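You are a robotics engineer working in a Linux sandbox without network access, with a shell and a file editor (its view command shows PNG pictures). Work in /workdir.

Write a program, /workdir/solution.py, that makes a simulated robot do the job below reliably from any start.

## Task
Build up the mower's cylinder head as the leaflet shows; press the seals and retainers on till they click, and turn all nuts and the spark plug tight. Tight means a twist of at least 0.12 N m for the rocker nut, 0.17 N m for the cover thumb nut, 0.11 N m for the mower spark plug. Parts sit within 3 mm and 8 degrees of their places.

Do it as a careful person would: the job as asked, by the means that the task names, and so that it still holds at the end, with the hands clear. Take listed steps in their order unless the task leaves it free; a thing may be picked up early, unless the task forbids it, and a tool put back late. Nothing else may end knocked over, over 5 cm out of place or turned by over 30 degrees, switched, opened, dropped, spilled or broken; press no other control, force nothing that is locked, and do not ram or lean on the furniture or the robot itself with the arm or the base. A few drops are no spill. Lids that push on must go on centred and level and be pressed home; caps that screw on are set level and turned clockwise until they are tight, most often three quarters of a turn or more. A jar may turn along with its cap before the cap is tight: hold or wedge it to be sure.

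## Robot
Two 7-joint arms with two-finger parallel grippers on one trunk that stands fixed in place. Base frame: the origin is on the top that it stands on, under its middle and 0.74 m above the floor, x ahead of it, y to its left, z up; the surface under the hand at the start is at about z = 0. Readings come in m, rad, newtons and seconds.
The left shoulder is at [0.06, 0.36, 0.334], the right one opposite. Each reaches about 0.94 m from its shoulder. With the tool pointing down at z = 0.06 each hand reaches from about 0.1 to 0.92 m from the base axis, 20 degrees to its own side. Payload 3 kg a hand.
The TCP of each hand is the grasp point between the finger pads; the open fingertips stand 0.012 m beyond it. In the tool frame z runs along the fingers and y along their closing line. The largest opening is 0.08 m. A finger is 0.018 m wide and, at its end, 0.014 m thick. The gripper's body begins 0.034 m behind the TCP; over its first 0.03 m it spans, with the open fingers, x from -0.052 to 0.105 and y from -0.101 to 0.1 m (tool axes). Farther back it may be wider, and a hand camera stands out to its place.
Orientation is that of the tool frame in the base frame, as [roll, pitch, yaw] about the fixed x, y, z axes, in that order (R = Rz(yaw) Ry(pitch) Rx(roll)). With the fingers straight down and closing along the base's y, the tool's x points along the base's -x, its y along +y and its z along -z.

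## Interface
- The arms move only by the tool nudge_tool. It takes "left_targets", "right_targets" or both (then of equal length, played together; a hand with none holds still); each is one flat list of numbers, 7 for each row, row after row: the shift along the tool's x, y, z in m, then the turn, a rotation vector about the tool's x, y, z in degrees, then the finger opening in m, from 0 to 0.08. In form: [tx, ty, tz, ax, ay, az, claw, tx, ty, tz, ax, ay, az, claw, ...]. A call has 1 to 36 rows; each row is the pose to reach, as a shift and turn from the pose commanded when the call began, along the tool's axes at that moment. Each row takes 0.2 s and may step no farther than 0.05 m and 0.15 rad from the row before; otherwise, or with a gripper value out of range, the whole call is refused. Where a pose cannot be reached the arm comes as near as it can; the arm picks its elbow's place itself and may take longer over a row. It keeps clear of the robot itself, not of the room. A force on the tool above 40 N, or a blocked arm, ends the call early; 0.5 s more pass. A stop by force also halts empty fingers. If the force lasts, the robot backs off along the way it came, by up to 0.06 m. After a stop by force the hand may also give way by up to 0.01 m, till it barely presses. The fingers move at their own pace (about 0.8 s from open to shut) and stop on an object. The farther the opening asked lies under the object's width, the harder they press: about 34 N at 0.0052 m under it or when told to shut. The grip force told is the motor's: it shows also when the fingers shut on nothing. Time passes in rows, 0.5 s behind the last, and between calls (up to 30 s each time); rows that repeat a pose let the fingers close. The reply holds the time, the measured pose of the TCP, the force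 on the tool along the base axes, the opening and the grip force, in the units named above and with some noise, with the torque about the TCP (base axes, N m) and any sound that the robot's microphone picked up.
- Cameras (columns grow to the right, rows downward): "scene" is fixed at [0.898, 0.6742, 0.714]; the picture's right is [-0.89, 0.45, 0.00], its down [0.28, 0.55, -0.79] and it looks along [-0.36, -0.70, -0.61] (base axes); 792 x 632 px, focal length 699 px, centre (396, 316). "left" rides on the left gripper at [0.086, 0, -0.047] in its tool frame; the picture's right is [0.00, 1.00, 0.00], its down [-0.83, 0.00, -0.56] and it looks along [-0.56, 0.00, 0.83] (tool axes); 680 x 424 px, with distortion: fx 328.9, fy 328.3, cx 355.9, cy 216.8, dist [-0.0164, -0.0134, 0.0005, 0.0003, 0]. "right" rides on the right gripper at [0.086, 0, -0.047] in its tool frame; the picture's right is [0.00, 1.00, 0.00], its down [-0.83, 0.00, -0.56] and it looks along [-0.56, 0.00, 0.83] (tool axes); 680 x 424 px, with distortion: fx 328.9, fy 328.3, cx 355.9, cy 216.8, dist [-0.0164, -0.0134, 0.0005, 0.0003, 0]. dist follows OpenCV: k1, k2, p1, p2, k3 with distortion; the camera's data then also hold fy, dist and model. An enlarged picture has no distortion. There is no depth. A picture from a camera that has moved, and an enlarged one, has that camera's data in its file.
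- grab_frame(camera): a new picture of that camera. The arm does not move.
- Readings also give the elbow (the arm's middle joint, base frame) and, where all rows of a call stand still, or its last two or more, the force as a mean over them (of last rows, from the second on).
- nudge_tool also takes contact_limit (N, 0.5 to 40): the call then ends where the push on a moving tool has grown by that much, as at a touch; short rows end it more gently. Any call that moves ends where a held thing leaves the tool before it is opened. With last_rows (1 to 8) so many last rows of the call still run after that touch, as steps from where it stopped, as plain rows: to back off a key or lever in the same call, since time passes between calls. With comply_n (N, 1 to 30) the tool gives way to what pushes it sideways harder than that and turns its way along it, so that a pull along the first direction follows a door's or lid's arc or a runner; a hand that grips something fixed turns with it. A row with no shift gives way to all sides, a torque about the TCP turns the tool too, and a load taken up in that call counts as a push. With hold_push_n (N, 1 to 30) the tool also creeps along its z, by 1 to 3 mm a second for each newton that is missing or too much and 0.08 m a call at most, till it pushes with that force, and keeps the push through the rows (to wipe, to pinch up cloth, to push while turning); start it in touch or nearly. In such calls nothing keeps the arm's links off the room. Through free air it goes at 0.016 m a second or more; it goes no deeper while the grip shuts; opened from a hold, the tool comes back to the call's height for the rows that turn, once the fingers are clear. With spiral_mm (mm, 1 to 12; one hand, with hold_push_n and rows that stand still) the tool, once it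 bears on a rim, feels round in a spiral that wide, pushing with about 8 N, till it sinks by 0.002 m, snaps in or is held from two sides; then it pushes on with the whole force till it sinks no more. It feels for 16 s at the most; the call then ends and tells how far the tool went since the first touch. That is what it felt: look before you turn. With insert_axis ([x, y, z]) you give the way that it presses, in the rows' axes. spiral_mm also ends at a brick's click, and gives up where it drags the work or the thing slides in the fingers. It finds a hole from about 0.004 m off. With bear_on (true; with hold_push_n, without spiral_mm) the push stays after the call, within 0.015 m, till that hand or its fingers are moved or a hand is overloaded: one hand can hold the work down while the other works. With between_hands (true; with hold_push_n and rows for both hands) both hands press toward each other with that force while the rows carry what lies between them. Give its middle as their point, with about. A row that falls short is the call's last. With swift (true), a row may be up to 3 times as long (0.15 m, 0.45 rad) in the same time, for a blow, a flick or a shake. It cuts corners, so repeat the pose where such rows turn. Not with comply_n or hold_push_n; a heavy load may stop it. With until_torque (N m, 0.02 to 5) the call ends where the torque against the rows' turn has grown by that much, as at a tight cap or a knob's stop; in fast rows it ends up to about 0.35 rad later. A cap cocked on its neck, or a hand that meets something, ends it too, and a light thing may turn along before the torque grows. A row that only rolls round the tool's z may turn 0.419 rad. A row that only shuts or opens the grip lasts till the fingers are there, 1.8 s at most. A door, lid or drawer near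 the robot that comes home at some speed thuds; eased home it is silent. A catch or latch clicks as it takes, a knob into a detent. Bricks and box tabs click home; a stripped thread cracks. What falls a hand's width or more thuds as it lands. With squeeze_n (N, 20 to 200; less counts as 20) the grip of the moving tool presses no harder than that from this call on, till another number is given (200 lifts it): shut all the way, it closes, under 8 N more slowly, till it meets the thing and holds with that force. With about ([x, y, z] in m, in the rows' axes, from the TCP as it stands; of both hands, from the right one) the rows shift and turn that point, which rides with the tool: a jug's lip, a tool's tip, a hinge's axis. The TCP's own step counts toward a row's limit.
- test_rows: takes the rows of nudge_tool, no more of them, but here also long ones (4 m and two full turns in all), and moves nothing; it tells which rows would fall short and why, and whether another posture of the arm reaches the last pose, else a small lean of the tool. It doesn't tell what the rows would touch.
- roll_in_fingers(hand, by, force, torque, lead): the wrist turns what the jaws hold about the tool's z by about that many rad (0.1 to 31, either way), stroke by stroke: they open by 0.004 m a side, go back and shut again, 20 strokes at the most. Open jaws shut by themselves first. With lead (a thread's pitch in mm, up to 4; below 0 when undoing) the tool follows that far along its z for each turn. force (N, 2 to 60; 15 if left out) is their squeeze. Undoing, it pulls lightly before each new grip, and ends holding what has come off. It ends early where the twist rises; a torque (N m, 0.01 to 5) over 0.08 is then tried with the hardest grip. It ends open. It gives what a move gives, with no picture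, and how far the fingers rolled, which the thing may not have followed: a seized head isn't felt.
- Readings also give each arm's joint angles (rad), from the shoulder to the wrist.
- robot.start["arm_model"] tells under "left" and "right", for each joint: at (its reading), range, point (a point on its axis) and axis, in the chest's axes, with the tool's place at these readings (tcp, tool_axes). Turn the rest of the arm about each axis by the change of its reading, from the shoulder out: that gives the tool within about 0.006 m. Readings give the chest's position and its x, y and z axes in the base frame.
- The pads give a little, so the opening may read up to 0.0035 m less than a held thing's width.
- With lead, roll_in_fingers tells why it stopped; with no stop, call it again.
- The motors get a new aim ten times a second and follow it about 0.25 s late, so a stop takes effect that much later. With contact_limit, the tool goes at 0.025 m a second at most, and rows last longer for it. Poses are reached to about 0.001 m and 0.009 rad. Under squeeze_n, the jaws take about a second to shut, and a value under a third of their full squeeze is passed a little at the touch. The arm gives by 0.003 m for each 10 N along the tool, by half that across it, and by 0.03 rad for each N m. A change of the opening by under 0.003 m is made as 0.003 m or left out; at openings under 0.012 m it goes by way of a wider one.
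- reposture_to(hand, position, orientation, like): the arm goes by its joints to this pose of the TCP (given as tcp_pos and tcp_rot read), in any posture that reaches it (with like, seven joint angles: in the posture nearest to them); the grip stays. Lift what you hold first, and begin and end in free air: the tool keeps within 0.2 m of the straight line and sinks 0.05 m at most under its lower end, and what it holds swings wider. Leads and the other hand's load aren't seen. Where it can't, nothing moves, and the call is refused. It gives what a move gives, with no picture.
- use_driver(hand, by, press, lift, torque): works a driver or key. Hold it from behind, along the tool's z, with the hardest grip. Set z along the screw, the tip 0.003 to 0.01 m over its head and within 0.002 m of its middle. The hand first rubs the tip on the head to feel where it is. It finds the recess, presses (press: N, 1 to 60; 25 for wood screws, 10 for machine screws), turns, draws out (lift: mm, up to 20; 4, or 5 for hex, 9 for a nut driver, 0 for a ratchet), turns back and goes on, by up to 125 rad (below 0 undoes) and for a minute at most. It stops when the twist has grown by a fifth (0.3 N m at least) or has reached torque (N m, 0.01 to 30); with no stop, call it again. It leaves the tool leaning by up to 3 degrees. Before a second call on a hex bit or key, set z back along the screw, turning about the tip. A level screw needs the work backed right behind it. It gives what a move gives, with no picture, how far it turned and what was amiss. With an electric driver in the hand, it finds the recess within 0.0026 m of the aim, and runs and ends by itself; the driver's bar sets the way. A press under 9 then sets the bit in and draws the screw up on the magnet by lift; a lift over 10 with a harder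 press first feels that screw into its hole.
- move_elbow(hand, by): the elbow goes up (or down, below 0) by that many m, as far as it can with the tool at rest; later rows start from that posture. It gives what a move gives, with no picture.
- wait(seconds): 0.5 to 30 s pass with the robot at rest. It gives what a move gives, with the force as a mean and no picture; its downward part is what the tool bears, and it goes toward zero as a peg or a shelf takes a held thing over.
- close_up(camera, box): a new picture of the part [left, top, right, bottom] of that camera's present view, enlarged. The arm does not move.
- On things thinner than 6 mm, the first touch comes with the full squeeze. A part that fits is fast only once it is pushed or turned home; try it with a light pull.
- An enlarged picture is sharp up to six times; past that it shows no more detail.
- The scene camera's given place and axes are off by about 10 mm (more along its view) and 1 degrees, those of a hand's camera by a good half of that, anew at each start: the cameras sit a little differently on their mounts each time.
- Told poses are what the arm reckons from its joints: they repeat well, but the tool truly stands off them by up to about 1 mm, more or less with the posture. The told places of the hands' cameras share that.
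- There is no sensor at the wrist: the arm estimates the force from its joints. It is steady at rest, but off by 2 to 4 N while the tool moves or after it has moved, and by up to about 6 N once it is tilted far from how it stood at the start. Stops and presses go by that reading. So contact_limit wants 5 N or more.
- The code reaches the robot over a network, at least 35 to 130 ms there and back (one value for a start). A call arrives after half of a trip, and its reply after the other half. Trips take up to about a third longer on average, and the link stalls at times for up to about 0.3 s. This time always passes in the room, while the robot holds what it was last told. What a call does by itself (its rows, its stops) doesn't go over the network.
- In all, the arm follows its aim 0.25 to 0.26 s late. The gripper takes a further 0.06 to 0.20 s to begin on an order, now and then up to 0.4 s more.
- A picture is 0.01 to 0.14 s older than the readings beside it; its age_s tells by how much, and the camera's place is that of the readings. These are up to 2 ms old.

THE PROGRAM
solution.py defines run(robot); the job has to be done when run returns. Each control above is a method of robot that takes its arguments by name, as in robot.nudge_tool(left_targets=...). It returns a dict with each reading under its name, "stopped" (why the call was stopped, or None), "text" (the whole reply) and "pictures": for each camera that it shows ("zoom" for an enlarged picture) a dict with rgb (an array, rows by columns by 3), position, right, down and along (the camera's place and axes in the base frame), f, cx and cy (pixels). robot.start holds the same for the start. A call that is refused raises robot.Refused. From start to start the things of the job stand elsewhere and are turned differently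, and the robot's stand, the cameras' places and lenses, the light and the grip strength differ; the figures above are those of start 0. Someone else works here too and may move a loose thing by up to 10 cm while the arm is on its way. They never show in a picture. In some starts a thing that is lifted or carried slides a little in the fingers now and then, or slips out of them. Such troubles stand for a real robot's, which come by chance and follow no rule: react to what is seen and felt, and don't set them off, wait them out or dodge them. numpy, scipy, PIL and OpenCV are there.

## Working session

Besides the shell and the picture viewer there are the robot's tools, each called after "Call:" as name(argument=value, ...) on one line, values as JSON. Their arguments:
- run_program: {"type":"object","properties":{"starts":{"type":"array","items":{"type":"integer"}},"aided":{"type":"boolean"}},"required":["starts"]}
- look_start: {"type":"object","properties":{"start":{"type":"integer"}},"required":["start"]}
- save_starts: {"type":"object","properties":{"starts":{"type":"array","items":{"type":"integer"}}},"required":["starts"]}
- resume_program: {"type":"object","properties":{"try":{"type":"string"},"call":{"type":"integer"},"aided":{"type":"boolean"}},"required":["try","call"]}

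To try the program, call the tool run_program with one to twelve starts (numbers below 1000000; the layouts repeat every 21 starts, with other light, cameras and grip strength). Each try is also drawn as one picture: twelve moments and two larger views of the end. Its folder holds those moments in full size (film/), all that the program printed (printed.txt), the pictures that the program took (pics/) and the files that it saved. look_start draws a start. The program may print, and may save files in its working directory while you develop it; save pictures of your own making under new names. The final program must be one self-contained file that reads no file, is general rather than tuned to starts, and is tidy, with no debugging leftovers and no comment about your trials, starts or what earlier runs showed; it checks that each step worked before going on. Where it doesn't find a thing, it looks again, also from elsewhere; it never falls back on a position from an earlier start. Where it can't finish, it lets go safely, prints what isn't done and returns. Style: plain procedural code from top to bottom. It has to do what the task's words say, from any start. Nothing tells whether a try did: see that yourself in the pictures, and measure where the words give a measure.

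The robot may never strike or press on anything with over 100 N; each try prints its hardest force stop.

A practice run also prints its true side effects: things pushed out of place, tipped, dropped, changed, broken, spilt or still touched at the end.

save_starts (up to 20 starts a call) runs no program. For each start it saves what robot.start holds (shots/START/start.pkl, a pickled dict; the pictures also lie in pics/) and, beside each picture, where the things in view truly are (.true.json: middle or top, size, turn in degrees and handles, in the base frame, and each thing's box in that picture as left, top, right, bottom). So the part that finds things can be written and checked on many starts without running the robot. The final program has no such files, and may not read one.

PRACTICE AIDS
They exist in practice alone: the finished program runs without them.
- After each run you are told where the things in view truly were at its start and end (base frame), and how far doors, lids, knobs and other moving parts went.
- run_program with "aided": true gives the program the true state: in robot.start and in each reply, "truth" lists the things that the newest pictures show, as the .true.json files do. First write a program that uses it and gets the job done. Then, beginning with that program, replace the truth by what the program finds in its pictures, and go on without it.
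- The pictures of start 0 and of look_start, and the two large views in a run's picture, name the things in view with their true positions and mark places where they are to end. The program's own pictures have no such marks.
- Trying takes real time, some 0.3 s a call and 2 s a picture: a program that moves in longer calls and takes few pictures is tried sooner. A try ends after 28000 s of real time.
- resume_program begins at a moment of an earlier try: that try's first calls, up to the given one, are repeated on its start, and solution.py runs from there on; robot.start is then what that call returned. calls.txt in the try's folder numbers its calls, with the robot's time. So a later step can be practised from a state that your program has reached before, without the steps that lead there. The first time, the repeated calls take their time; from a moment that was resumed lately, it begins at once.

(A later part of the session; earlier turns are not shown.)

Call:
run_program(starts=[0], aided=true)

```text
start 0: the program ran to its end; ended at 2 s after 16 calls; force stops 0; side effects: none; picture: runs/002_start0/film.png
truly, at the start (base frame, m): valve spring middle [0.571, 0.022, 0.015], turned 83.0 degrees; pushrod middle [0.403, 0.285, 0.055], turned 108.0 degrees; rocker arm middle [0.619, 0.23, 0.01], turned 62.0 degrees; valve spring middle [0.453, 0.072, 0.015], turned 70.0 degrees; pushrod middle [0.39, 0.324, 0.055], turned 108.0 degrees; rocker arm middle [0.621, 0.295, 0.01], turned 77.0 degrees; guide plate middle [0.642, -0.02, 0.01], turned 99.0 degrees; cork gasket middle [0.311, -0.337, 0.018], turned 101.0 degrees; rocker cover middle [0.598, -0.407, 0.049], turned 104.0 degrees; stem seal middle [0.66, 0.133, 0.006], turned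 95.0 degrees; spring retainer middle [0.377, 0.154, 0.005], turned 66.0 degrees; rocker nut middle [0.365, 0.206, 0.008], turned 77.0 degrees; cover thumb nut middle [0.66, -0.236, 0.016], turned 109.0 degrees; stem seal middle [0.671, 0.066, 0.006], turned 78.0 degrees; spring retainer middle [0.515, 0.083, 0.005], turned 119.0 degrees; rocker nut middle [0.482, 0.183, 0.008], turned 67.0 degrees
truly, at the end (base frame, m): valve spring middle [0.571, 0.022, 0.015], turned 83.0 degrees; pushrod middle [0.403, 0.285, 0.055], turned 108.0 degrees; rocker arm middle [0.619, 0.23, 0.01], turned 62.0 degrees; valve spring middle [0.453, 0.072, 0.015], turned 70.0 degrees; pushrod middle [0.39, 0.324, 0.055], turned 108.0 degrees; rocker arm middle [0.621, 0.295, 0.01], turned 77.0 degrees; guide plate middle [0.642, -0.02, 0.01], turned 99.0 degrees; cork gasket middle [0.311, -0.337, 0.018], turned 101.0 degrees; rocker cover middle [0.598, -0.407, 0.049], turned 104.0 degrees; stem seal middle [0.66, 0.133, 0.006], turned 95.0 degrees; spring retainer middle [0.377, 0.154, 0.005], turned 66.0 degrees; rocker nut middle [0.365, 0.206, 0.008], turned 77.0 degrees; cover thumb nut middle [0.66, -0.236, 0.016], turned 109.0 degrees; stem seal middle [0.671, 0.066, 0.006], turned 78.0 degrees; spring retainer middle [0.515, 0.083, 0.005], turned 119.0 degrees; rocker nut middle [0.482, 0.183, 0.008], turned 67.0 degrees
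along': array([-0.3584, -0.7043, -0.6128]), 'f': 4207.9, 'cx': -1042.6, 'cy': -24.1, 'age_s': 0.081, 'rgb': (632, 792, 3)}
(355, 245, 525, 400) {'position': array([0.898 , 0.6742, 0.714 ]), 'right': array([-0.8912,  0.4535,  0.    ]), 'down': array([ 0.2779,  0.5461, -0.7902]), 'along': array([-0.3584, -0.7043, -0.6128]), 'f': 2850.5, 'cx': 216.6, 'cy': 289.5, 'age_s': 0.095, 'rgb': (632, 792, 3)}
(400, 245, 510, 335) {'position': array([0.898 , 0.6742, 0.714 ]), 'right': array([-0.8912,  0.4535,  0.    ]), 'down': array([ 0.2779,  0.5461, -0.7902]), 'along': array([-0.3584, -0.7043, -0.6128]), 'f': 4909.2, 'cx': -18.3, 'cy': 498.6, 'age_s': 0.118, 'rgb': (632, 792, 3)}
(570, 425, 720, 565) {'position': array([0.898 , 0.6742, 0.714 ]), 'right': array([-0.8912,  0.4535,  0.    ]), 'down': array([ 0.2779,  0.5461, -0.7902]), 'along': array([-0.3584, -0.7043, -0.6128]), 'f': 3155.9, 'cx': -728.1, 'cy': -492.1, 'age_s': 0.065, 'rgb': (632, 792, 3)}
(295, 370, 405, 460) {'position': array([0.898 , 0.6742, 0.714 ]), 'right': array([-0.8912,  0.4535,  0.    ]), 'down': array([ 0.2779,  0.5461, -0.7902]), 'along': array([-0.3584, -0.7043, -0.6128]), 'f': 4909.2, 'cx': 719.0, 'cy': -379.2, 'age_s': 0.089, 'rgb': (632, 792, 3)}
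(390, 495, 500, 590) {'position': array([0.898 , 0.6742, 0.714 ]), 'right': array([-0.8912,  0.4535,  0.    ]), 'down': array([ 0.2779,  0.5461, -0.7902]), 'along': array([-0.3584, -0.7043, -0.6128]), 'f': 4650.8, 'cx': 70.0, 'cy': -1190.8, 'age_s': 0.112, 'rgb': (632, 792, 3)}
(420, 370, 600, 470) {'position': array([0.898 , 0.6742, 0.714 ]), 'right': array([-0.8912,  0.4535,  0.    ]), 'down': array([ 0.2779,  0.5461, -0.7902]), 'along': array([-0.3584, -0.7043, -0.6128]), 'f': 3076.0, 'cx': -105.6, 'cy': -141.6, 'age_s': 0.079, 'rgb': (632, 792, 3)}
(375, 205, 480, 280) {'position': array([0.898 , 0.6742, 0.714 ]), 'right': array([-0.8912,  0.4535,  0.    ]), 'down': array([ 0.2779,  0.5461, -0.7902]), 'along': array([-0.3584, -0.7043, -0.6128]), 'f': 5273.2, 'cx': 158.4, 'cy': 870.4, 'age_s': 0.093, 'rgb': (632, 792, 3)}
(220, 205, 350, 355) {'position': array([0.898 , 0.6742, 0.714 ]), 'right': array([-0.8912,  0.4535,  0.    ]), 'down': array([ 0.2779,  0.5461, -0.7902]), 'along': array([-0.3584, -0.7043, -0.6128]), 'f': 2945.5, 'cx': 863.7, 'cy': 467.7, 'age_s': 0.116, 'rgb': (632, 792, 3)}
4.21 times; it has an f, cx and cy of its own
dict_keys(['stopped', 'text', '4.21 times; it has an f, cx and cy of its own', 'truth', 'pictures'])
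```

```bash
cd /workdir; ls -R runs/002_start0 | head -70; head -c 1500 runs/002_start0/printed.txt; cat runs/002_start0/calls.txt
```

```text
runs/002_start0:
calls.txt
film
film.png
pics
printed.txt
solution.py

runs/002_start0/film:
00_0s.png
01_0s.png
02_0s.png
03_0s.png
04_0s.png
05_0s.png
06_2s.png
07_2s.png
08_2s.png
09_2s.png
10_2s.png
11_2s.png

runs/002_start0/pics:
000_left.json
000_left.png
000_right.json
000_right.png
000_scene.json
000_scene.png
001_zoom.json
001_zoom.png
002_zoom.json
002_zoom.png
003_zoom.json
003_zoom.png
004_zoom.json
004_zoom.png
005_zoom.json
005_zoom.png
006_zoom.json
006_zoom.png
007_zoom.json
007_zoom.png
008_zoom.json
008_zoom.png
009_zoom.json
009_zoom.png
010_zoom.json
010_zoom.png
011_zoom.json
011_zoom.png
012_zoom.json
012_zoom.png
013_zoom.json
013_zoom.png
014_zoom.json
014_zoom.png
015_zoom.json
015_zoom.png
016_zoom.json
016_zoom.png
['Refused', 'start']
[{'name': 'valve spring', 'centre': [0.571, 0.022, 0.015], 'size': [0.025, 0.024, 0.03], 'yaw': 83.0, 'tilt': 0, 'foot_top_z': [0.0, 0.03]}, {'name': 'pushrod', 'centre': [0.403, 0.285, 0.055], 'size': [0.006, 0.006, 0.094], 'yaw': 108.0, 'tilt': 2, 'foot_top_z': [0.008, 0.102]}, {'name': 'rocker arm', 'centre': [0.619, 0.23, 0.01], 'size': [0.022, 0.07, 0.019], 'yaw': 62.0, 'tilt': 0, 'foot_top_z': [0.0, 0.019]}, {'name': 'valve spring', 'centre': [0.453, 0.072, 0.015], 'size': [0.025, 0.024, 0.03], 'yaw': 70.0, 'tilt': 0, 'foot_top_z': [0.0, 0.03]}, {'name': 'pushrod', 'centre': [0.39, 0.324, 0.055], 'size': [0.006, 0.006, 0.094], 'yaw': 108.0, 'tilt': 2, 'foot_top_z': [0.008, 0.102]}, {'name': 'rocker arm', 'centre': [0.621, 0.295, 0.01], 'size': [0.022, 0.07, 0.019], 'yaw': 77.0, 'tilt': 0, 'foot_top_z': [0.0, 0.019]}, {'name': 'guide plate', 'centre': [0.642, -0.02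, 0.01], 'size': [0.076, 0.044, 0.019], 'yaw': 99.0, 'tilt': 0, 'foot_top_z': [0.0,1 0.1 s close_up
2 0.2 s close_up
3 0.2 s close_up
4 0.3 s close_up
5 0.4 s close_up
6 0.6 s close_up
7 0.7 s close_up
8 0.8 s close_up
9 0.9 s close_up
10 1.0 s close_up
11 1.0 s close_up
12 1.1 s close_up
13 1.2 s close_up
14 1.3 s close_up
15 1.4 s close_up
16 1.5 s close_up
```

```bash
cd /workdir; cat > mont.py <<'EOF'
import sys, cv2, numpy as np
# mont.py out cols scale files...
out, cols, sc = sys.argv[1], int(sys.argv[2]), float(sys.argv[3])
ims=[cv2.imread(f) for f in sys.argv[4:]]
ims=[cv2.resize(i,None,fx=sc,fy=sc,interpolation=cv2.INTER_AREA if sc<1 else cv2.INTER_CUBIC) if sc!=1 else i for i in ims]
h=max(i.shape[0] for i in ims); w=max(i.shape[1] for i in ims)
rows=(len(ims)+cols-1)//cols
M=np.zeros((rows*h,cols*w,3),np.uint8)
for k,(i,f) in enumerate(zip(ims,sys.argv[4:])):
    i=i.copy(); cv2.putText(i,f.split('/')[-1][:-4],(3,14),0,0.45,(0,255,255),1)
    M[k//cols*h:k//cols*h+i.shape[0],k%cols*w:k%cols*w+i.shape[1]]=i
cv2.imwrite(out,M)
EOF
P=runs/002_start0/pics; python3 mont.py pics/a.png 2 1 $P/00[1-4]_zoom.png; python3 mont.py pics/b.png 2 1 $P/00[5-8]_zoom.png; python3 mont.py pics/c.png 2 1 $P/009_zoom.png $P/01[0-2]_zoom.png; python3 mont.py pics/d.png 2 1 $P/01[3-6]_zoom.png
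```

```text
(no output)
```

View /workdir/pics/a.png

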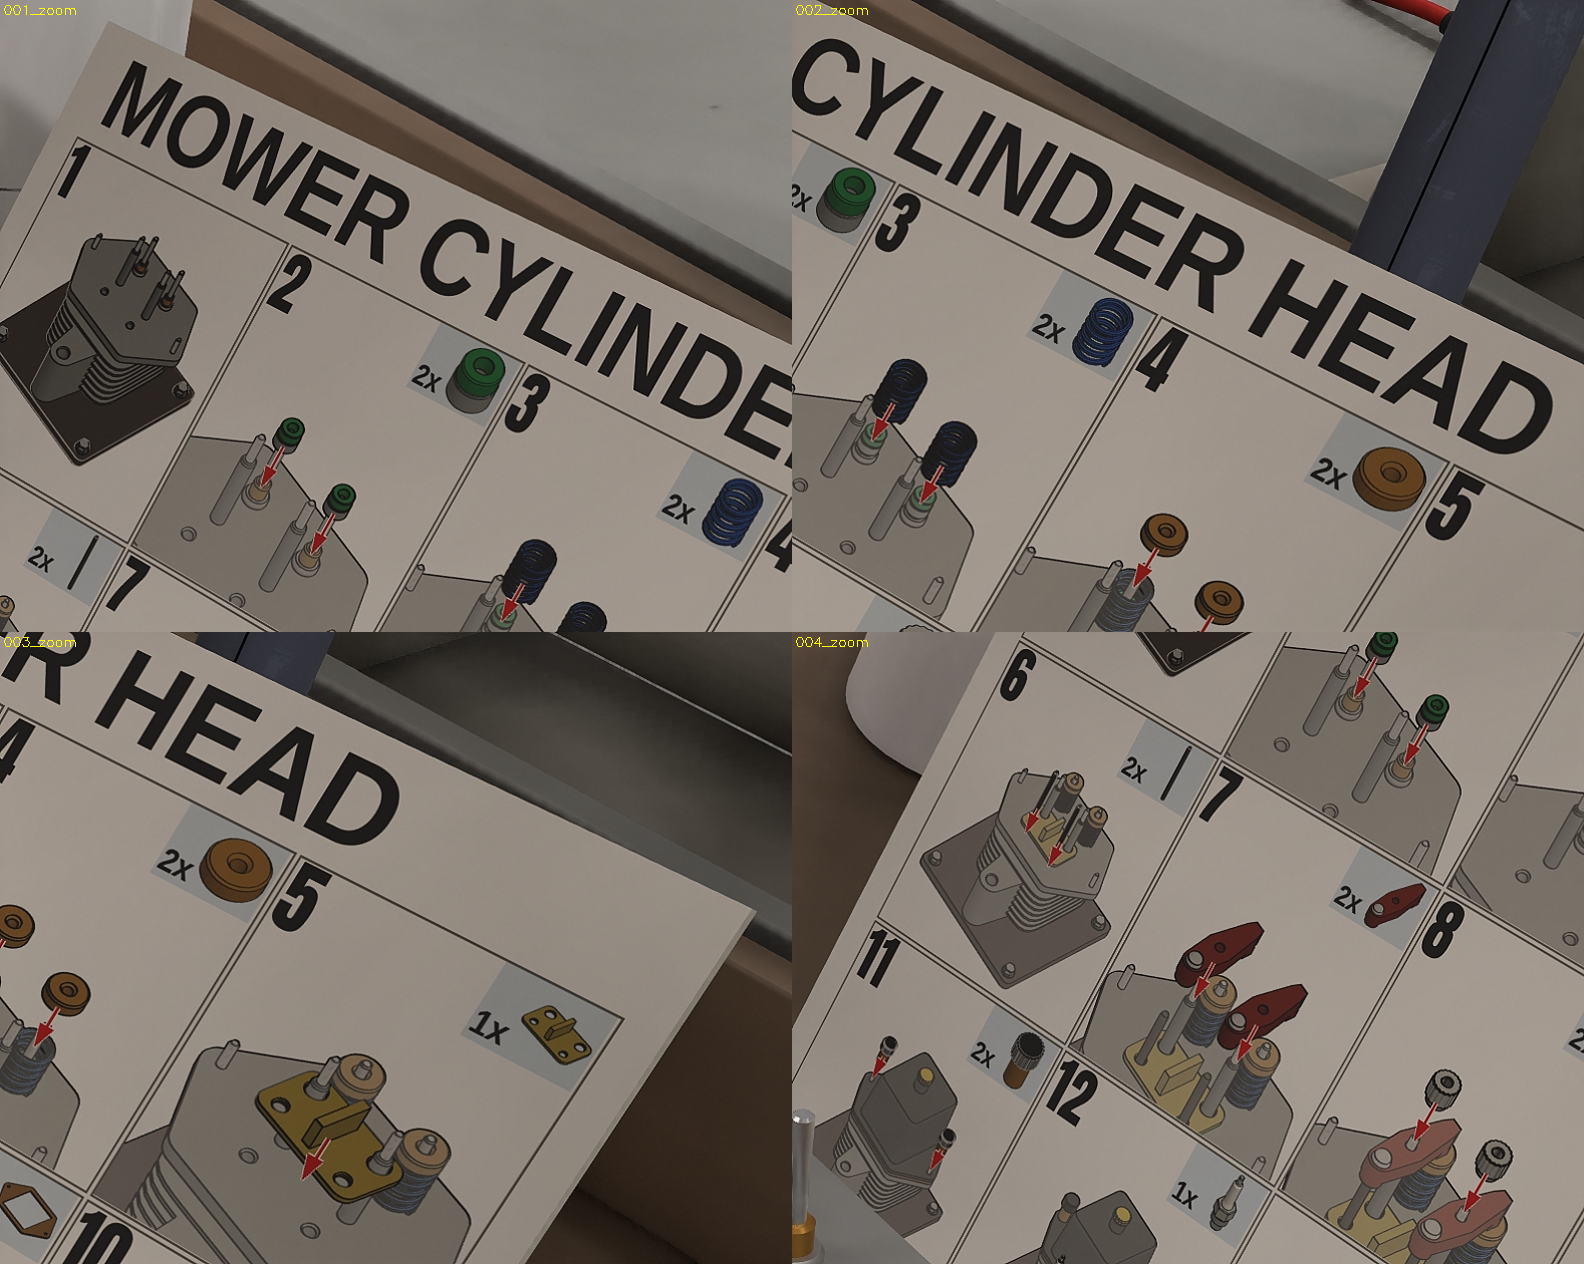

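View /workdir/pics/b.png

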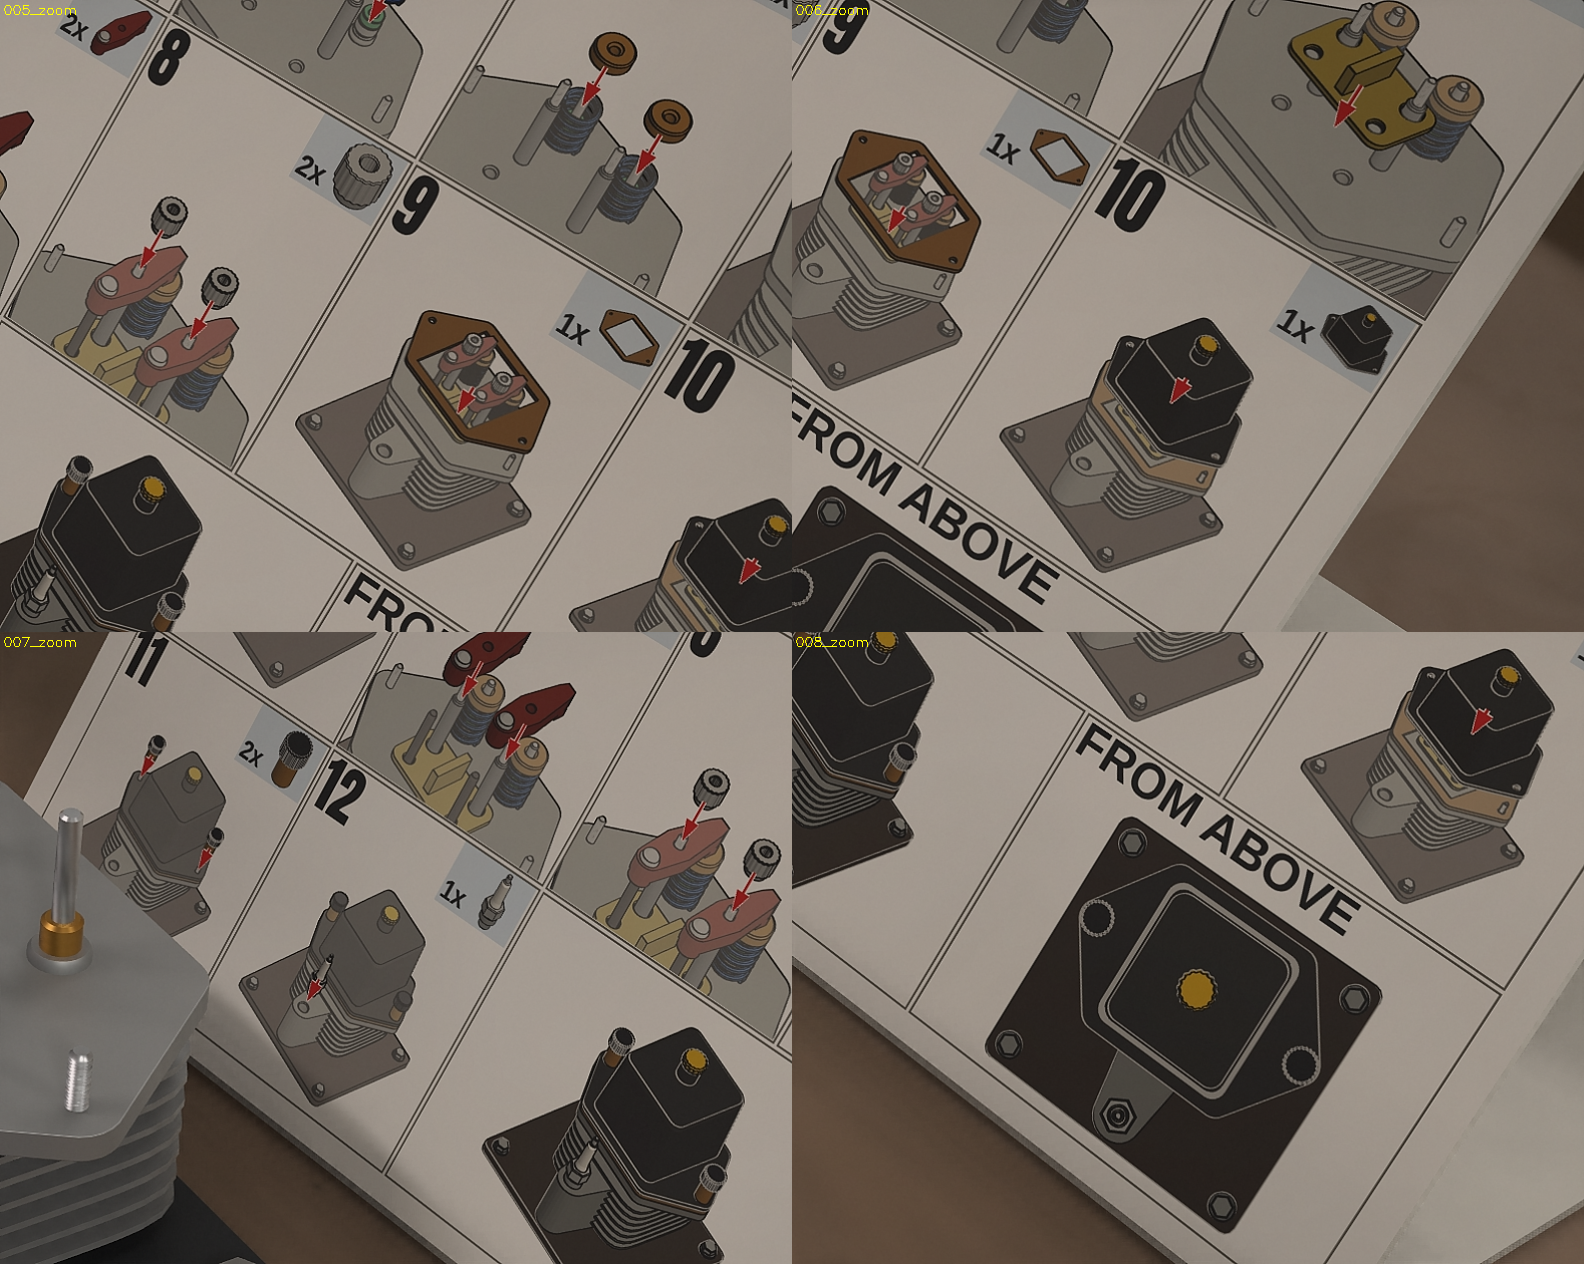

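View /workdir/pics/c.png

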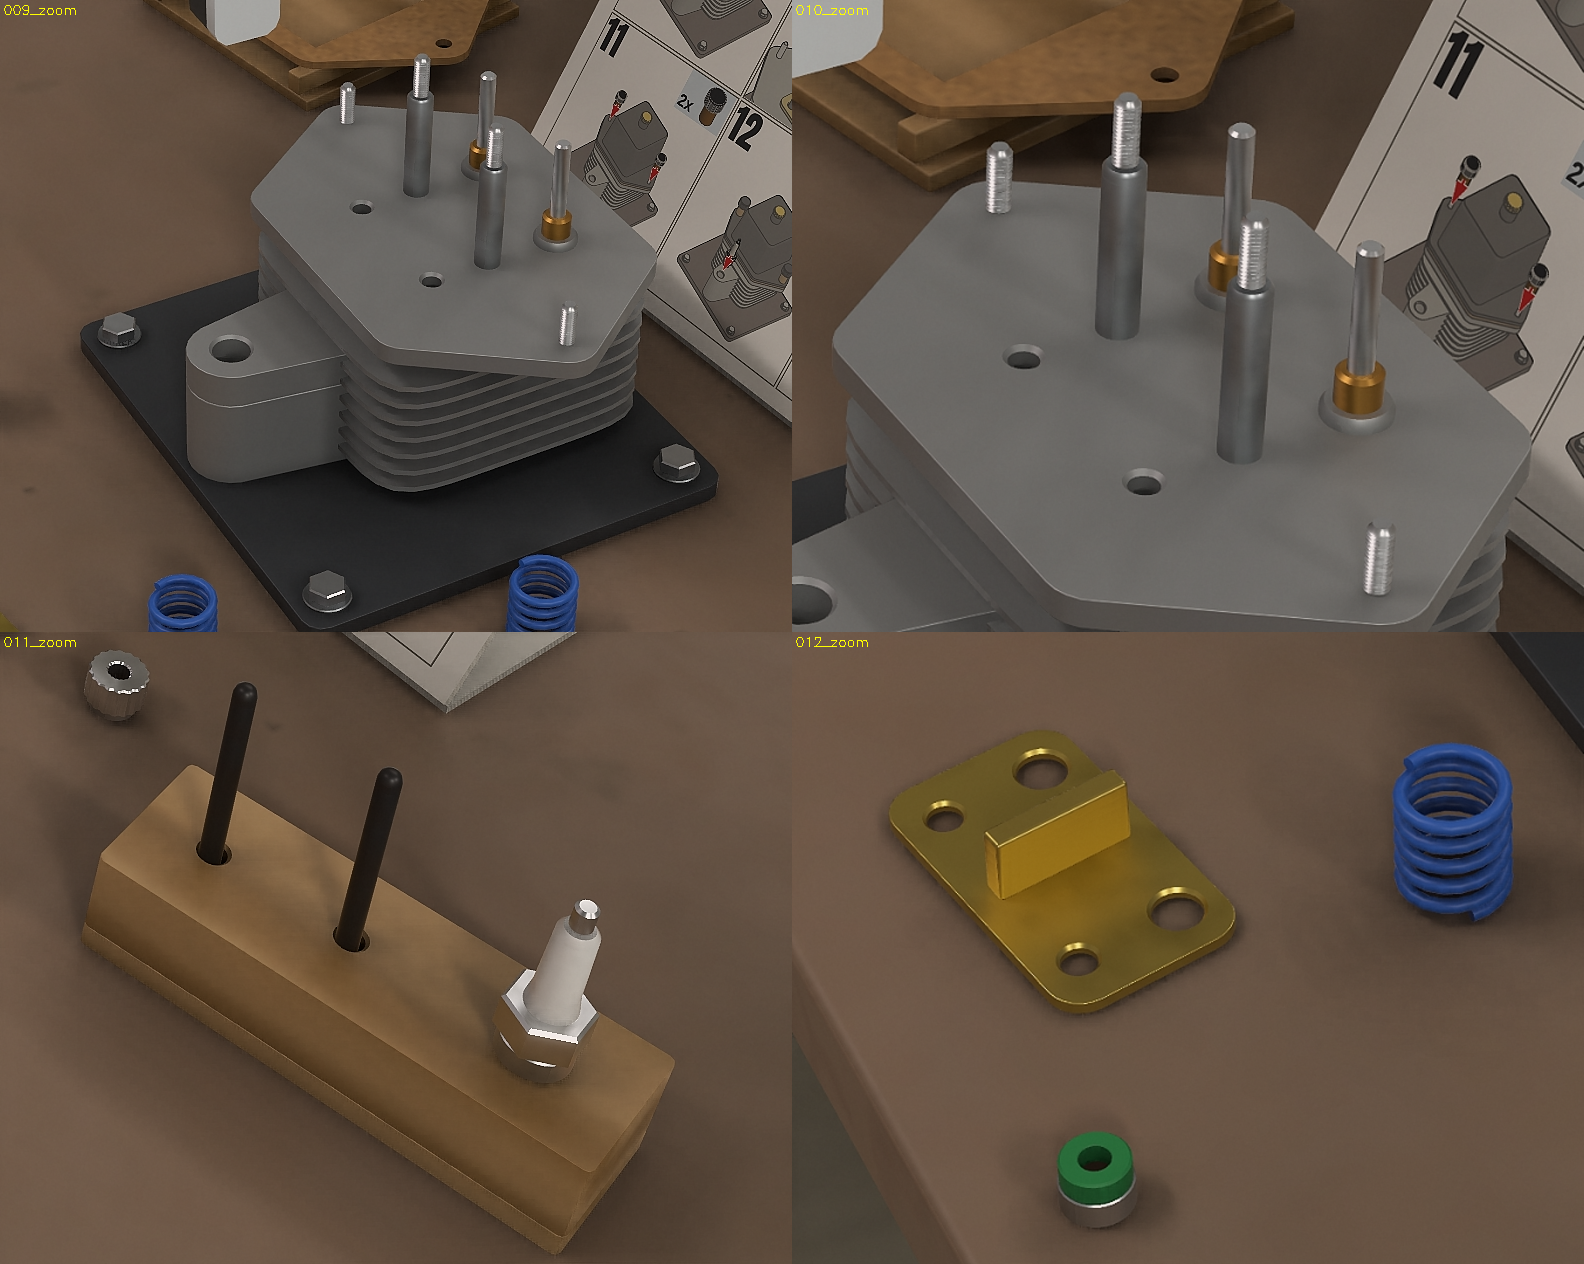

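View /workdir/pics/d.png

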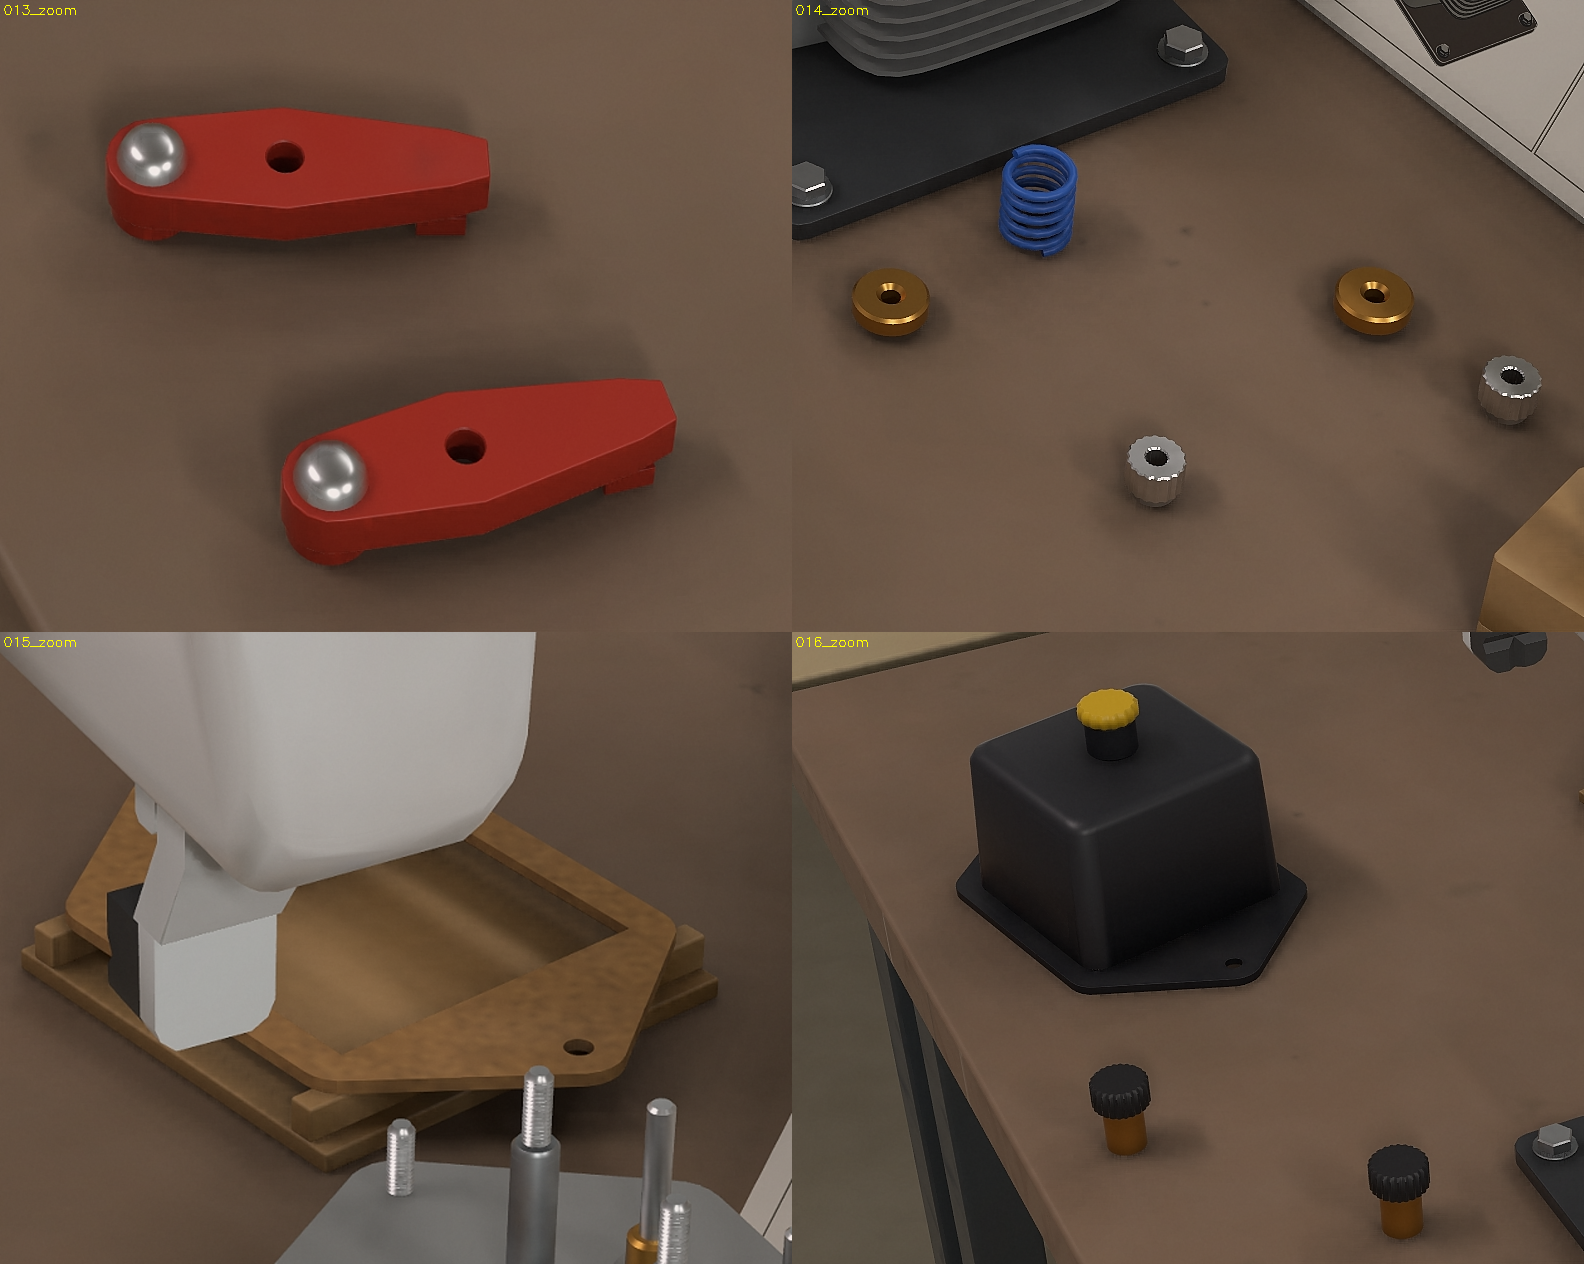

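```bash
cd /workdir; cat > geo.py <<'EOF'
import numpy as np, json, cv2, pickle
def load(path):
    c=json.load(open(path+'.json'))
    for k in ('position','right','down','along'): c[k]=np.array(c[k])
    c['rgb']=cv2.imread(path+'.png')[:,:,::-1].copy()
    return c
def ray(c,u,v):
    if 'dist' in c:
        K=np.array([[c['f'],0,c['cx']],[0,c['fy'],c['cy']],[0,0,1]])
        x,y=cv2.undistortPoints(np.array([[[u,v]]],float),K,np.array(c['dist'],float))[0,0]
    else: x,y=(u-c['cx'])/c['f'],(v-c['cy'])/c['f']
    return c['right']*x+c['down']*y+c['along']
def onz(c,u,v,z):
    d=ray(c,u,v); return c['position']+d*(z-c['position'][2])/d[2]
EOF
python3 -c "
from geo import *
c=load('runs/002_start0/pics/009_zoom')
for n,(u,v,z) in dict(b1=(119,330,.01),b2=(327,590,.01),b3=(677,462,.01),h1=(362,207,.08),h2=(432,281,.08),s1=(347,122,.08),s2=(567,342,.08),plug=(231,348,.06)).items(): print(n,onz(c,u,v,z).round(4))
c=load('shots/0/pics/000_scene')
print(onz(c,657,441,0), onz(c,741,388,0))
"
```

```text
b1 [ 0.5325 -0.1291  0.01  ]
b2 [0.5303 0.0379 0.01  ]
b3 [0.3806 0.0369 0.01  ]
h1 [ 0.4553 -0.0748  0.08  ]
h2 [ 0.455  -0.0234  0.08  ]
s1 [ 0.4329 -0.1269  0.08  ]
s2 [0.4303 0.0289 0.08  ]
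plug [ 0.5266 -0.044   0.06  ]
[0.29067042 0.26010206 0.        ] [0.10645097 0.23782923 0.        ]
```

```bash
cd /workdir; cat > dev.py <<'EOF'
import numpy as np, pickle, time, cv2
from scipy.spatial.transform import Rotation as Rot
R0=np.diag([-1.,1,-1])
class S: robot=None; last={}; log=[]
def init(robot):
    S.robot=robot; S.last=dict(robot.start); S.log=[]
def call(name,**kw):
    t=time.time()
    r=getattr(S.robot,name)(**kw)
    S.last.update({k:v for k,v in r.items() if k!='pictures'})
    r['wall']=time.time()-t
    return r
def pose(h):
    return np.array(S.last[h+'_tcp_pos']), Rot.from_euler('xyz',S.last[h+'_tcp_rot']).as_matrix()
def ori(yaw=0,tilt=0,side=0):
    return Rot.from_euler('z',yaw,degrees=True).as_matrix()@R0@Rot.from_euler('yx',[tilt,side],degrees=True).as_matrix()
def goto(h,p,R=None,w=None,step=0.045,hold=0,**kw):
    p0,Rc=pose(h)
    if R is None: R=Rc
    if w is None: w=S.last[h+'_gripper_width']
    d=Rc.T@(np.array(p)-p0); rv=Rot.from_matrix(Rc.T@R).as_rotvec()
    n=int(max(1,np.ceil(np.linalg.norm(d)/step),np.ceil(np.linalg.norm(rv)/0.14)))
    rows=[]
    for i in list(range(1,n+1))+[n]*hold:
        rows+=[float(x) for x in list(d*i/n)+list(np.degrees(rv)*i/n)+[min(0.08,w)]]
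    return call('nudge_tool',**{h+'_targets':rows},**kw)
def view(h,target,dist,yaw,tilt,side=0,w=0.08):
    R=ori(yaw,tilt,side)
    cam=np.array(target)-R@np.array([-0.56,0,0.83])*dist
    return goto(h,cam-R@np.array([0.086,0,-0.047]),R,w)
def zoom(cam,box):
    return call('close_up',camera=cam,box=[float(b) for b in box])['pictures']['zoom']
def brief(r,h='left'):
    return ' '.join(f'{k.replace(h+"_","")}={r[k]}' for k in r if k in('clock','stopped') or (k.startswith(h) and 'elbow' not in k and 'joint' not in k))+f' wall={r["wall"]:.1f}'
EOF
cat > solution.py <<'EOF'
import sys; sys.path.insert(0,'/workdir')
from dev import *
def run(robot):
    init(robot)
    T=[0.445,-0.048,0.1]
    out=[]
    first=True
    for dist,yaw,tilt in [(0.30,0,-34),(0.2,0,0),(0.2,-50,0),(0.2,-100,0),(0.2,-100,-34),(0.2,0,-34),(0.2,50,0),(0.2,100,0),(0.2,100,-34)]:
        r=view('left',T,dist,yaw,tilt)
        if first: print(r['text'], r.keys(), r['pictures'].keys()); first=False
        print(dist,yaw,tilt,brief(r), r['left_joint angles'])
        r2=call('grab_frame',camera='left'); print(r2['wall'], r2['text'])
        z=zoom('left',[186,111,526,323])
        out.append((r,r2,z))
    pickle.dump(out,open('out.pkl','wb'))
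EOF
```

```text
(no output)
```

Call:
run_program(starts=[0], aided=true)

```text
start 0: the program ran to its end; ended at 17 s after 27 calls; force stops 0; side effects: none; picture: runs/003_start0/film.png
truly, at the start (base frame, m): valve spring middle [0.571, 0.022, 0.015], turned 83.0 degrees; pushrod middle [0.403, 0.285, 0.055], turned 108.0 degrees; rocker arm middle [0.619, 0.23, 0.01], turned 62.0 degrees; valve spring middle [0.453, 0.072, 0.015], turned 70.0 degrees; pushrod middle [0.39, 0.324, 0.055], turned 108.0 degrees; rocker arm middle [0.621, 0.295, 0.01], turned 77.0 degrees; guide plate middle [0.642, -0.02, 0.01], turned 99.0 degrees; cork gasket middle [0.311, -0.337, 0.018], turned 101.0 degrees; rocker cover middle [0.598, -0.407, 0.049], turned 104.0 degrees; stem seal middle [0.66, 0.133, 0.006], turned 95.0 degrees; spring retainer middle [0.377, 0.154, 0.005], turned 66.0 degrees; rocker nut middle [0.365, 0.206, 0.008], turned 77.0 degrees; cover thumb nut middle [0.66, -0.236, 0.016], turned 109.0 degrees; stem seal middle [0.671, 0.066, 0.006], turned 78.0 degrees; spring retainer middle [0.515, 0.083, 0.005], turned 119.0 degrees; rocker nut middle [0.482, 0.183, 0.008], turned 67.0 degrees
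truly, at the end (base frame, m): valve spring middle [0.571, 0.022, 0.015], turned 83.0 degrees; pushrod middle [0.403, 0.285, 0.055], turned 108.0 degrees; rocker arm middle [0.619, 0.23, 0.01], turned 62.0 degrees; valve spring middle [0.453, 0.072, 0.015], turned 70.0 degrees; pushrod middle [0.39, 0.324, 0.055], turned 108.0 degrees; rocker arm middle [0.621, 0.295, 0.01], turned 77.0 degrees; guide plate middle [0.642, -0.02, 0.01], turned 99.0 degrees; cork gasket middle [0.311, -0.337, 0.018], turned 101.0 degrees; rocker cover middle [0.598, -0.407, 0.049], turned 104.0 degrees; stem seal middle [0.66, 0.133, 0.006], turned 95.0 degrees; spring retainer middle [0.377, 0.154, 0.005], turned 66.0 degrees; rocker nut middle [0.365, 0.206, 0.008], turned 77.0 degrees; cover thumb nut middle [0.66, -0.236, 0.016], turned 109.0 degrees; stem seal middle [0.671, 0.066, 0.006], turned 78.0 degrees; spring retainer middle [0.515, 0.083, 0.005], turned 119.0 degrees; rocker nut middle [0.482, 0.183, 0.008], turned 67.0 degrees
gripper_width=0.0801 grasp_force=0.0 wall=1.4 [0.393, 0.152, 0.461, 2.206, -0.087, 0.808, 0.902]
1.2488672733306885 taken
0.2 -50 0 stopped=None clock=6.6 tcp_pos=[0.428, -0.0282, 0.2189] tcp_rot=[3.136, 0.002, 2.274] ft_force=[-1.8, -0.8, -0.7] moment=[0.09, -0.38, 0.1] gripper_width=0.0801 grasp_force=0.0 wall=1.8 [0.309, 0.126, 0.508, 2.246, -0.093, 0.785, 0.012]
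1.651615858078003 taken
0.2 -100 0 stopped=None clock=8.7 tcp_pos=[0.4492, -0.0221, 0.2187] tcp_rot=[-3.141, 0.0, 1.395] ft_force=[-2.0, -0.4, 0.4] moment=[-0.01, -0.24, 0.01] gripper_width=0.0801 grasp_force=0.1 wall=1.9 [0.227, 0.162, 0.555, 2.206, -0.119, 0.799, -0.887]
1.109004020690918 taken
0.2 -100 -34 stopped=None clock=10.5 tcp_pos=[0.4612, 0.0389, 0.1838] tcp_rot=[3.136, 0.601, 1.395] ft_force=[-1.1, 1.6, 1.3] moment=[-0.23, -0.13, 0.19] gripper_width=0.0801 grasp_force=0.0 wall=1.3 [-0.073, 0.124, 0.667, 2.428, 0.969, 0.578, -1.986]
1.258690357208252 taken
0.2 0 -34 stopped=None clock=14.3 tcp_pos=[0.3564, -0.0481, 0.1839] tcp_rot=[3.136, 0.594, -3.142] ft_force=[-4.1, 2.2, -0.9] moment=[-0.1, -0.33, 0.05] gripper_width=0.0801 grasp_force=0.1 wall=3.2 [1.854, 0.564, -0.738, 1.958, 2.786, -0.571, -1.62]
1.5169727802276611 taken
0.2 50 0 stopped=None clock=15.2 tcp_pos=[0.3584, -0.0482, 0.1844] tcp_rot=[-3.133, 0.576, -3.113] ft_force=[-4.1, 2.2, -0.9] moment=[-0.19, -0.33, -0.05] gripper_width=0.0801 grasp_force=0.0 left hand out of reach, approached as far as the arm can=row 1 (row 1: joint 5, 6 at its end (1 is at the shoulder); short by 0.008 m and 0.105 rad) wall=0.8 [1.852, 0.572, -0.764, 1.941, 2.854, -0.574, -1.674]
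1.123786211013794 taken
0.2 100 0 stopped=None clock=16.2 tcp_pos=[0.3599, -0.0469, 0.1836] tcp_rot=[-3.116, 0.569, -3.082] ft_force=[-4.9, 1.3, -1.1] moment=[-0.08, -0.56, 0.17] gripper_width=0.0801 grasp_force=0.1 left hand out of reach, approached as far as the arm can=row 1 (row 1: joint 5, 6 at its end (1 is at the shoulder); short by 0.007 m and 0.122 rad) wall=0.9 [1.841, 0.571, -0.761, 1.941, 2.862, -0.572, -1.663]
1.1001553535461426 taken
0.2 100 -34 stopped=None clock=17.1 tcp_pos=[0.3611, -0.0464, 0.1837] tcp_rot=[-3.11, 0.576, -3.072] ft_force=[-5.0, 2.3, -1.3] moment=[-0.28, -0.71, 0.01] gripper_width=0.0801 grasp_force=0.1 left hand out of reach, approached as far as the arm can=row 1 (row 1: joint 5, 6 at its end (1 is at the shoulder); short by 0.01 m and 0.122 rad) wall=0.9 [1.85, 0.574, -0.77, 1.943, 2.861, -0.571, -1.648]
1.0189025402069092 taken
```

```bash
cd /workdir; head -40 runs/003_start0/printed.txt | cut -c1-400; ls runs/003_start0/pics; P=runs/003_start0/pics; python3 mont.py pics/a.png 2 1 $(ls $P/*_left.png | sed -n '2,7p'); python3 mont.py pics/b.png 2 1 $(ls $P/*_zoom.png | head -6)
```

```text
clock: 2.7
left_tcp_pos: [0.2639, -0.0483, 0.2212]
left_tcp_rot: [-3.141, 0.595, -3.138]
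left_ft_force: [-3.9, 2.1, 0.0]
left_moment: [-0.21, -0.27, 0.0]
left_gripper_width: 0.0801
left_grasp_force: 0.1
left_joint angles: [0.499, -0.176, 0.726, 2.602, -0.82, 0.623, 1.899]
left_elbow: [0.038, 0.309, 0.6559]
right_tcp_pos: [0.5673, -0.3845, 0.3668]
right_tcp_rot: [-3.14, 0.001, -3.14]
right_ft_force: [0.2, 0.6, 1.1]
right_moment: [-0.13, 0.0, -0.05]
right_gripper_width: 0.0801
right_grasp_force: 0.0
right_joint angles: [-0.063, -0.145, 0.014, 2.147, 0.0, 1.14, -0.051]
right_elbow: [0.096, -0.361, 0.6591]
left joints allow a turn about the tool's z of: [5.585, -0.175]
chest position: [0.0, 0.0001, 0.3341]
chest axes: [[1.0, 0.0, 0.0], [0.0, 1.0, 0.0], [0.0, 0.0, 1.0]] dict_keys(['stopped', 'text', 'clock', 'left_tcp_pos', 'left_tcp_rot', 'left_ft_force', 'left_moment', 'left_gripper_width', 'left_grasp_force', 'left_joint angles', 'left_elbow', 'right_tcp_pos', 'right_tcp_rot', 'right_ft_force', 'right_moment', 'right_gripper_width', 'right_grasp_force', 'right_joint angles', 'right_elbow', "left j
0.3 0 -34 stopped=None clock=2.7 tcp_pos=[0.2639, -0.0483, 0.2212] tcp_rot=[-3.141, 0.595, -3.138] ft_force=[-3.9, 2.1, 0.0] moment=[-0.21, -0.27, 0.0] gripper_width=0.0801 grasp_force=0.1 wall=2.3 [0.499, -0.176, 0.726, 2.602, -0.82, 0.623, 1.899]
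1.6608898639678955 taken
0.2 0 0 stopped=None clock=4.4 tcp_pos=[0.4193, -0.0482, 0.2195] tcp_rot=[3.14, -0.007, 3.134] ft_force=[-2.1, 0.6, -2.4] moment=[-0.02, -0.25, 0.18] gripper_width=0.0801 grasp_force=0.0 wall=1.4 [0.393, 0.152, 0.461, 2.206, -0.087, 0.808, 0.902]
1.2488672733306885 taken
0.2 -50 0 stopped=None clock=6.6 tcp_pos=[0.428, -0.0282, 0.2189] tcp_rot=[3.136, 0.002, 2.274] ft_force=[-1.8, -0.8, -0.7] moment=[0.09, -0.38, 0.1] gripper_width=0.0801 grasp_force=0.0 wall=1.8 [0.309, 0.126, 0.508, 2.246, -0.093, 0.785, 0.012]
1.651615858078003 taken
0.2 -100 0 stopped=None clock=8.7 tcp_pos=[0.4492, -0.0221, 0.2187] tcp_rot=[-3.141, 0.0, 1.395] ft_force=[-2.0, -0.4, 0.4] moment=[-0.01, -0.24, 0.01] gripper_width=0.0801 grasp_force=0.1 wall=1.9 [0.227, 0.162, 0.555, 2.206, -0.119, 0.799, -0.887]
1.109004020690918 taken
0.2 -100 -34 stopped=None clock=10.5 tcp_pos=[0.4612, 0.0389, 0.1838] tcp_rot=[3.136, 0.601, 1.395] ft_force=[-1.1, 1.6, 1.3] moment=[-0.23, -0.13, 0.19] gripper_width=0.0801 grasp_force=0.0 wall=1.3 [-0.073, 0.124, 0.667, 2.428, 0.969, 0.578, -1.986]
1.258690357208252 taken
0.2 0 -34 stopped=None clock=14.3 tcp_pos=[0.3564, -0.0481, 0.1839] tcp_rot=[3.136, 0.594, -3.142] ft_force=[-4.1, 2.2, -0.9] moment=[-0.1, -0.33, 0.05] gripper_width=0.0801 grasp_force=0.1 wall=3.2 [1.854, 0.564, -0.738, 1.958, 2.786, -0.571, -1.62]
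1.5169727802276611 taken
0.2 50 0 stopped=None clock=15.2 tcp_pos=[0.3584, -0.0482, 0.1844] tcp_rot=[-3.133, 0.576, -3.113] ft_force=[-4.1, 2.2, -0.9] moment=[-0.19, -0.33, -0.05] gripper_width=0.0801 grasp_force=0.0 left hand out of reach, approached as far as the arm can=row 1 (row 1: joint 5, 6 at its end (1 is at the shoulder); short by 0.008 m and 0.105 rad) wall=0.8 [1.852, 0.572, -0.764, 1.941, 2.854, -0.574, -1.67
1.123786211013794 taken
0.2 100 0 stopped=None clock=16.2 tcp_pos=[0.3599, -0.0469, 0.1836] tcp_rot=[-3.116, 0.569, -3.082] ft_force=[-4.9, 1.3, -1.1] moment=[-0.08, -0.56, 0.17] gripper_width=0.0801 grasp_force=0.1 left hand out of reach, approached as far as the arm can=row 1 (row 1: joint 5, 6 at its end (1 is at the shoulder); short by 0.007 m and 0.122 rad) wall=0.9 [1.841, 0.571, -0.761, 1.941, 2.862, -0.572, -1.66
1.1001553535461426 taken
0.2 100 -34 stopped=None clock=17.1 tcp_pos=[0.3611, -0.0464, 0.1837] tcp_rot=[-3.11, 0.576, -3.072] ft_force=[-5.0, 2.3, -1.3] moment=[-0.28, -0.71, 0.01] gripper_width=0.0801 grasp_force=0.1 left hand out of reach, approached as far as the arm can=row 1 (row 1: joint 5, 6 at its end (1 is at the shoulder); short by 0.01 m and 0.122 rad) wall=0.9 [1.85, 0.574, -0.77, 1.943, 2.861, -0.571, -1.648]
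1.0189025402069092 taken
000_left.json
000_left.png
000_right.json
000_right.png
000_scene.json
000_scene.png
002_left.json
002_left.png
003_zoom.json
003_zoom.png
005_left.json
005_left.png
006_zoom.json
006_zoom.png
009_left.json
009_left.png
010_zoom.json
010_zoom.png
012_left.json
012_left.png
013_zoom.json
013_zoom.png
015_left.json
015_left.png
016_zoom.json
016_zoom.png
019_left.json
019_left.png
020_zoom.json
020_zoom.png
022_left.json
022_left.png
023_zoom.json
023_zoom.png
025_left.json
025_left.png
026_zoom.json
026_zoom.png
028_left.json
028_left.png
029_zoom.json
029_zoom.png
```

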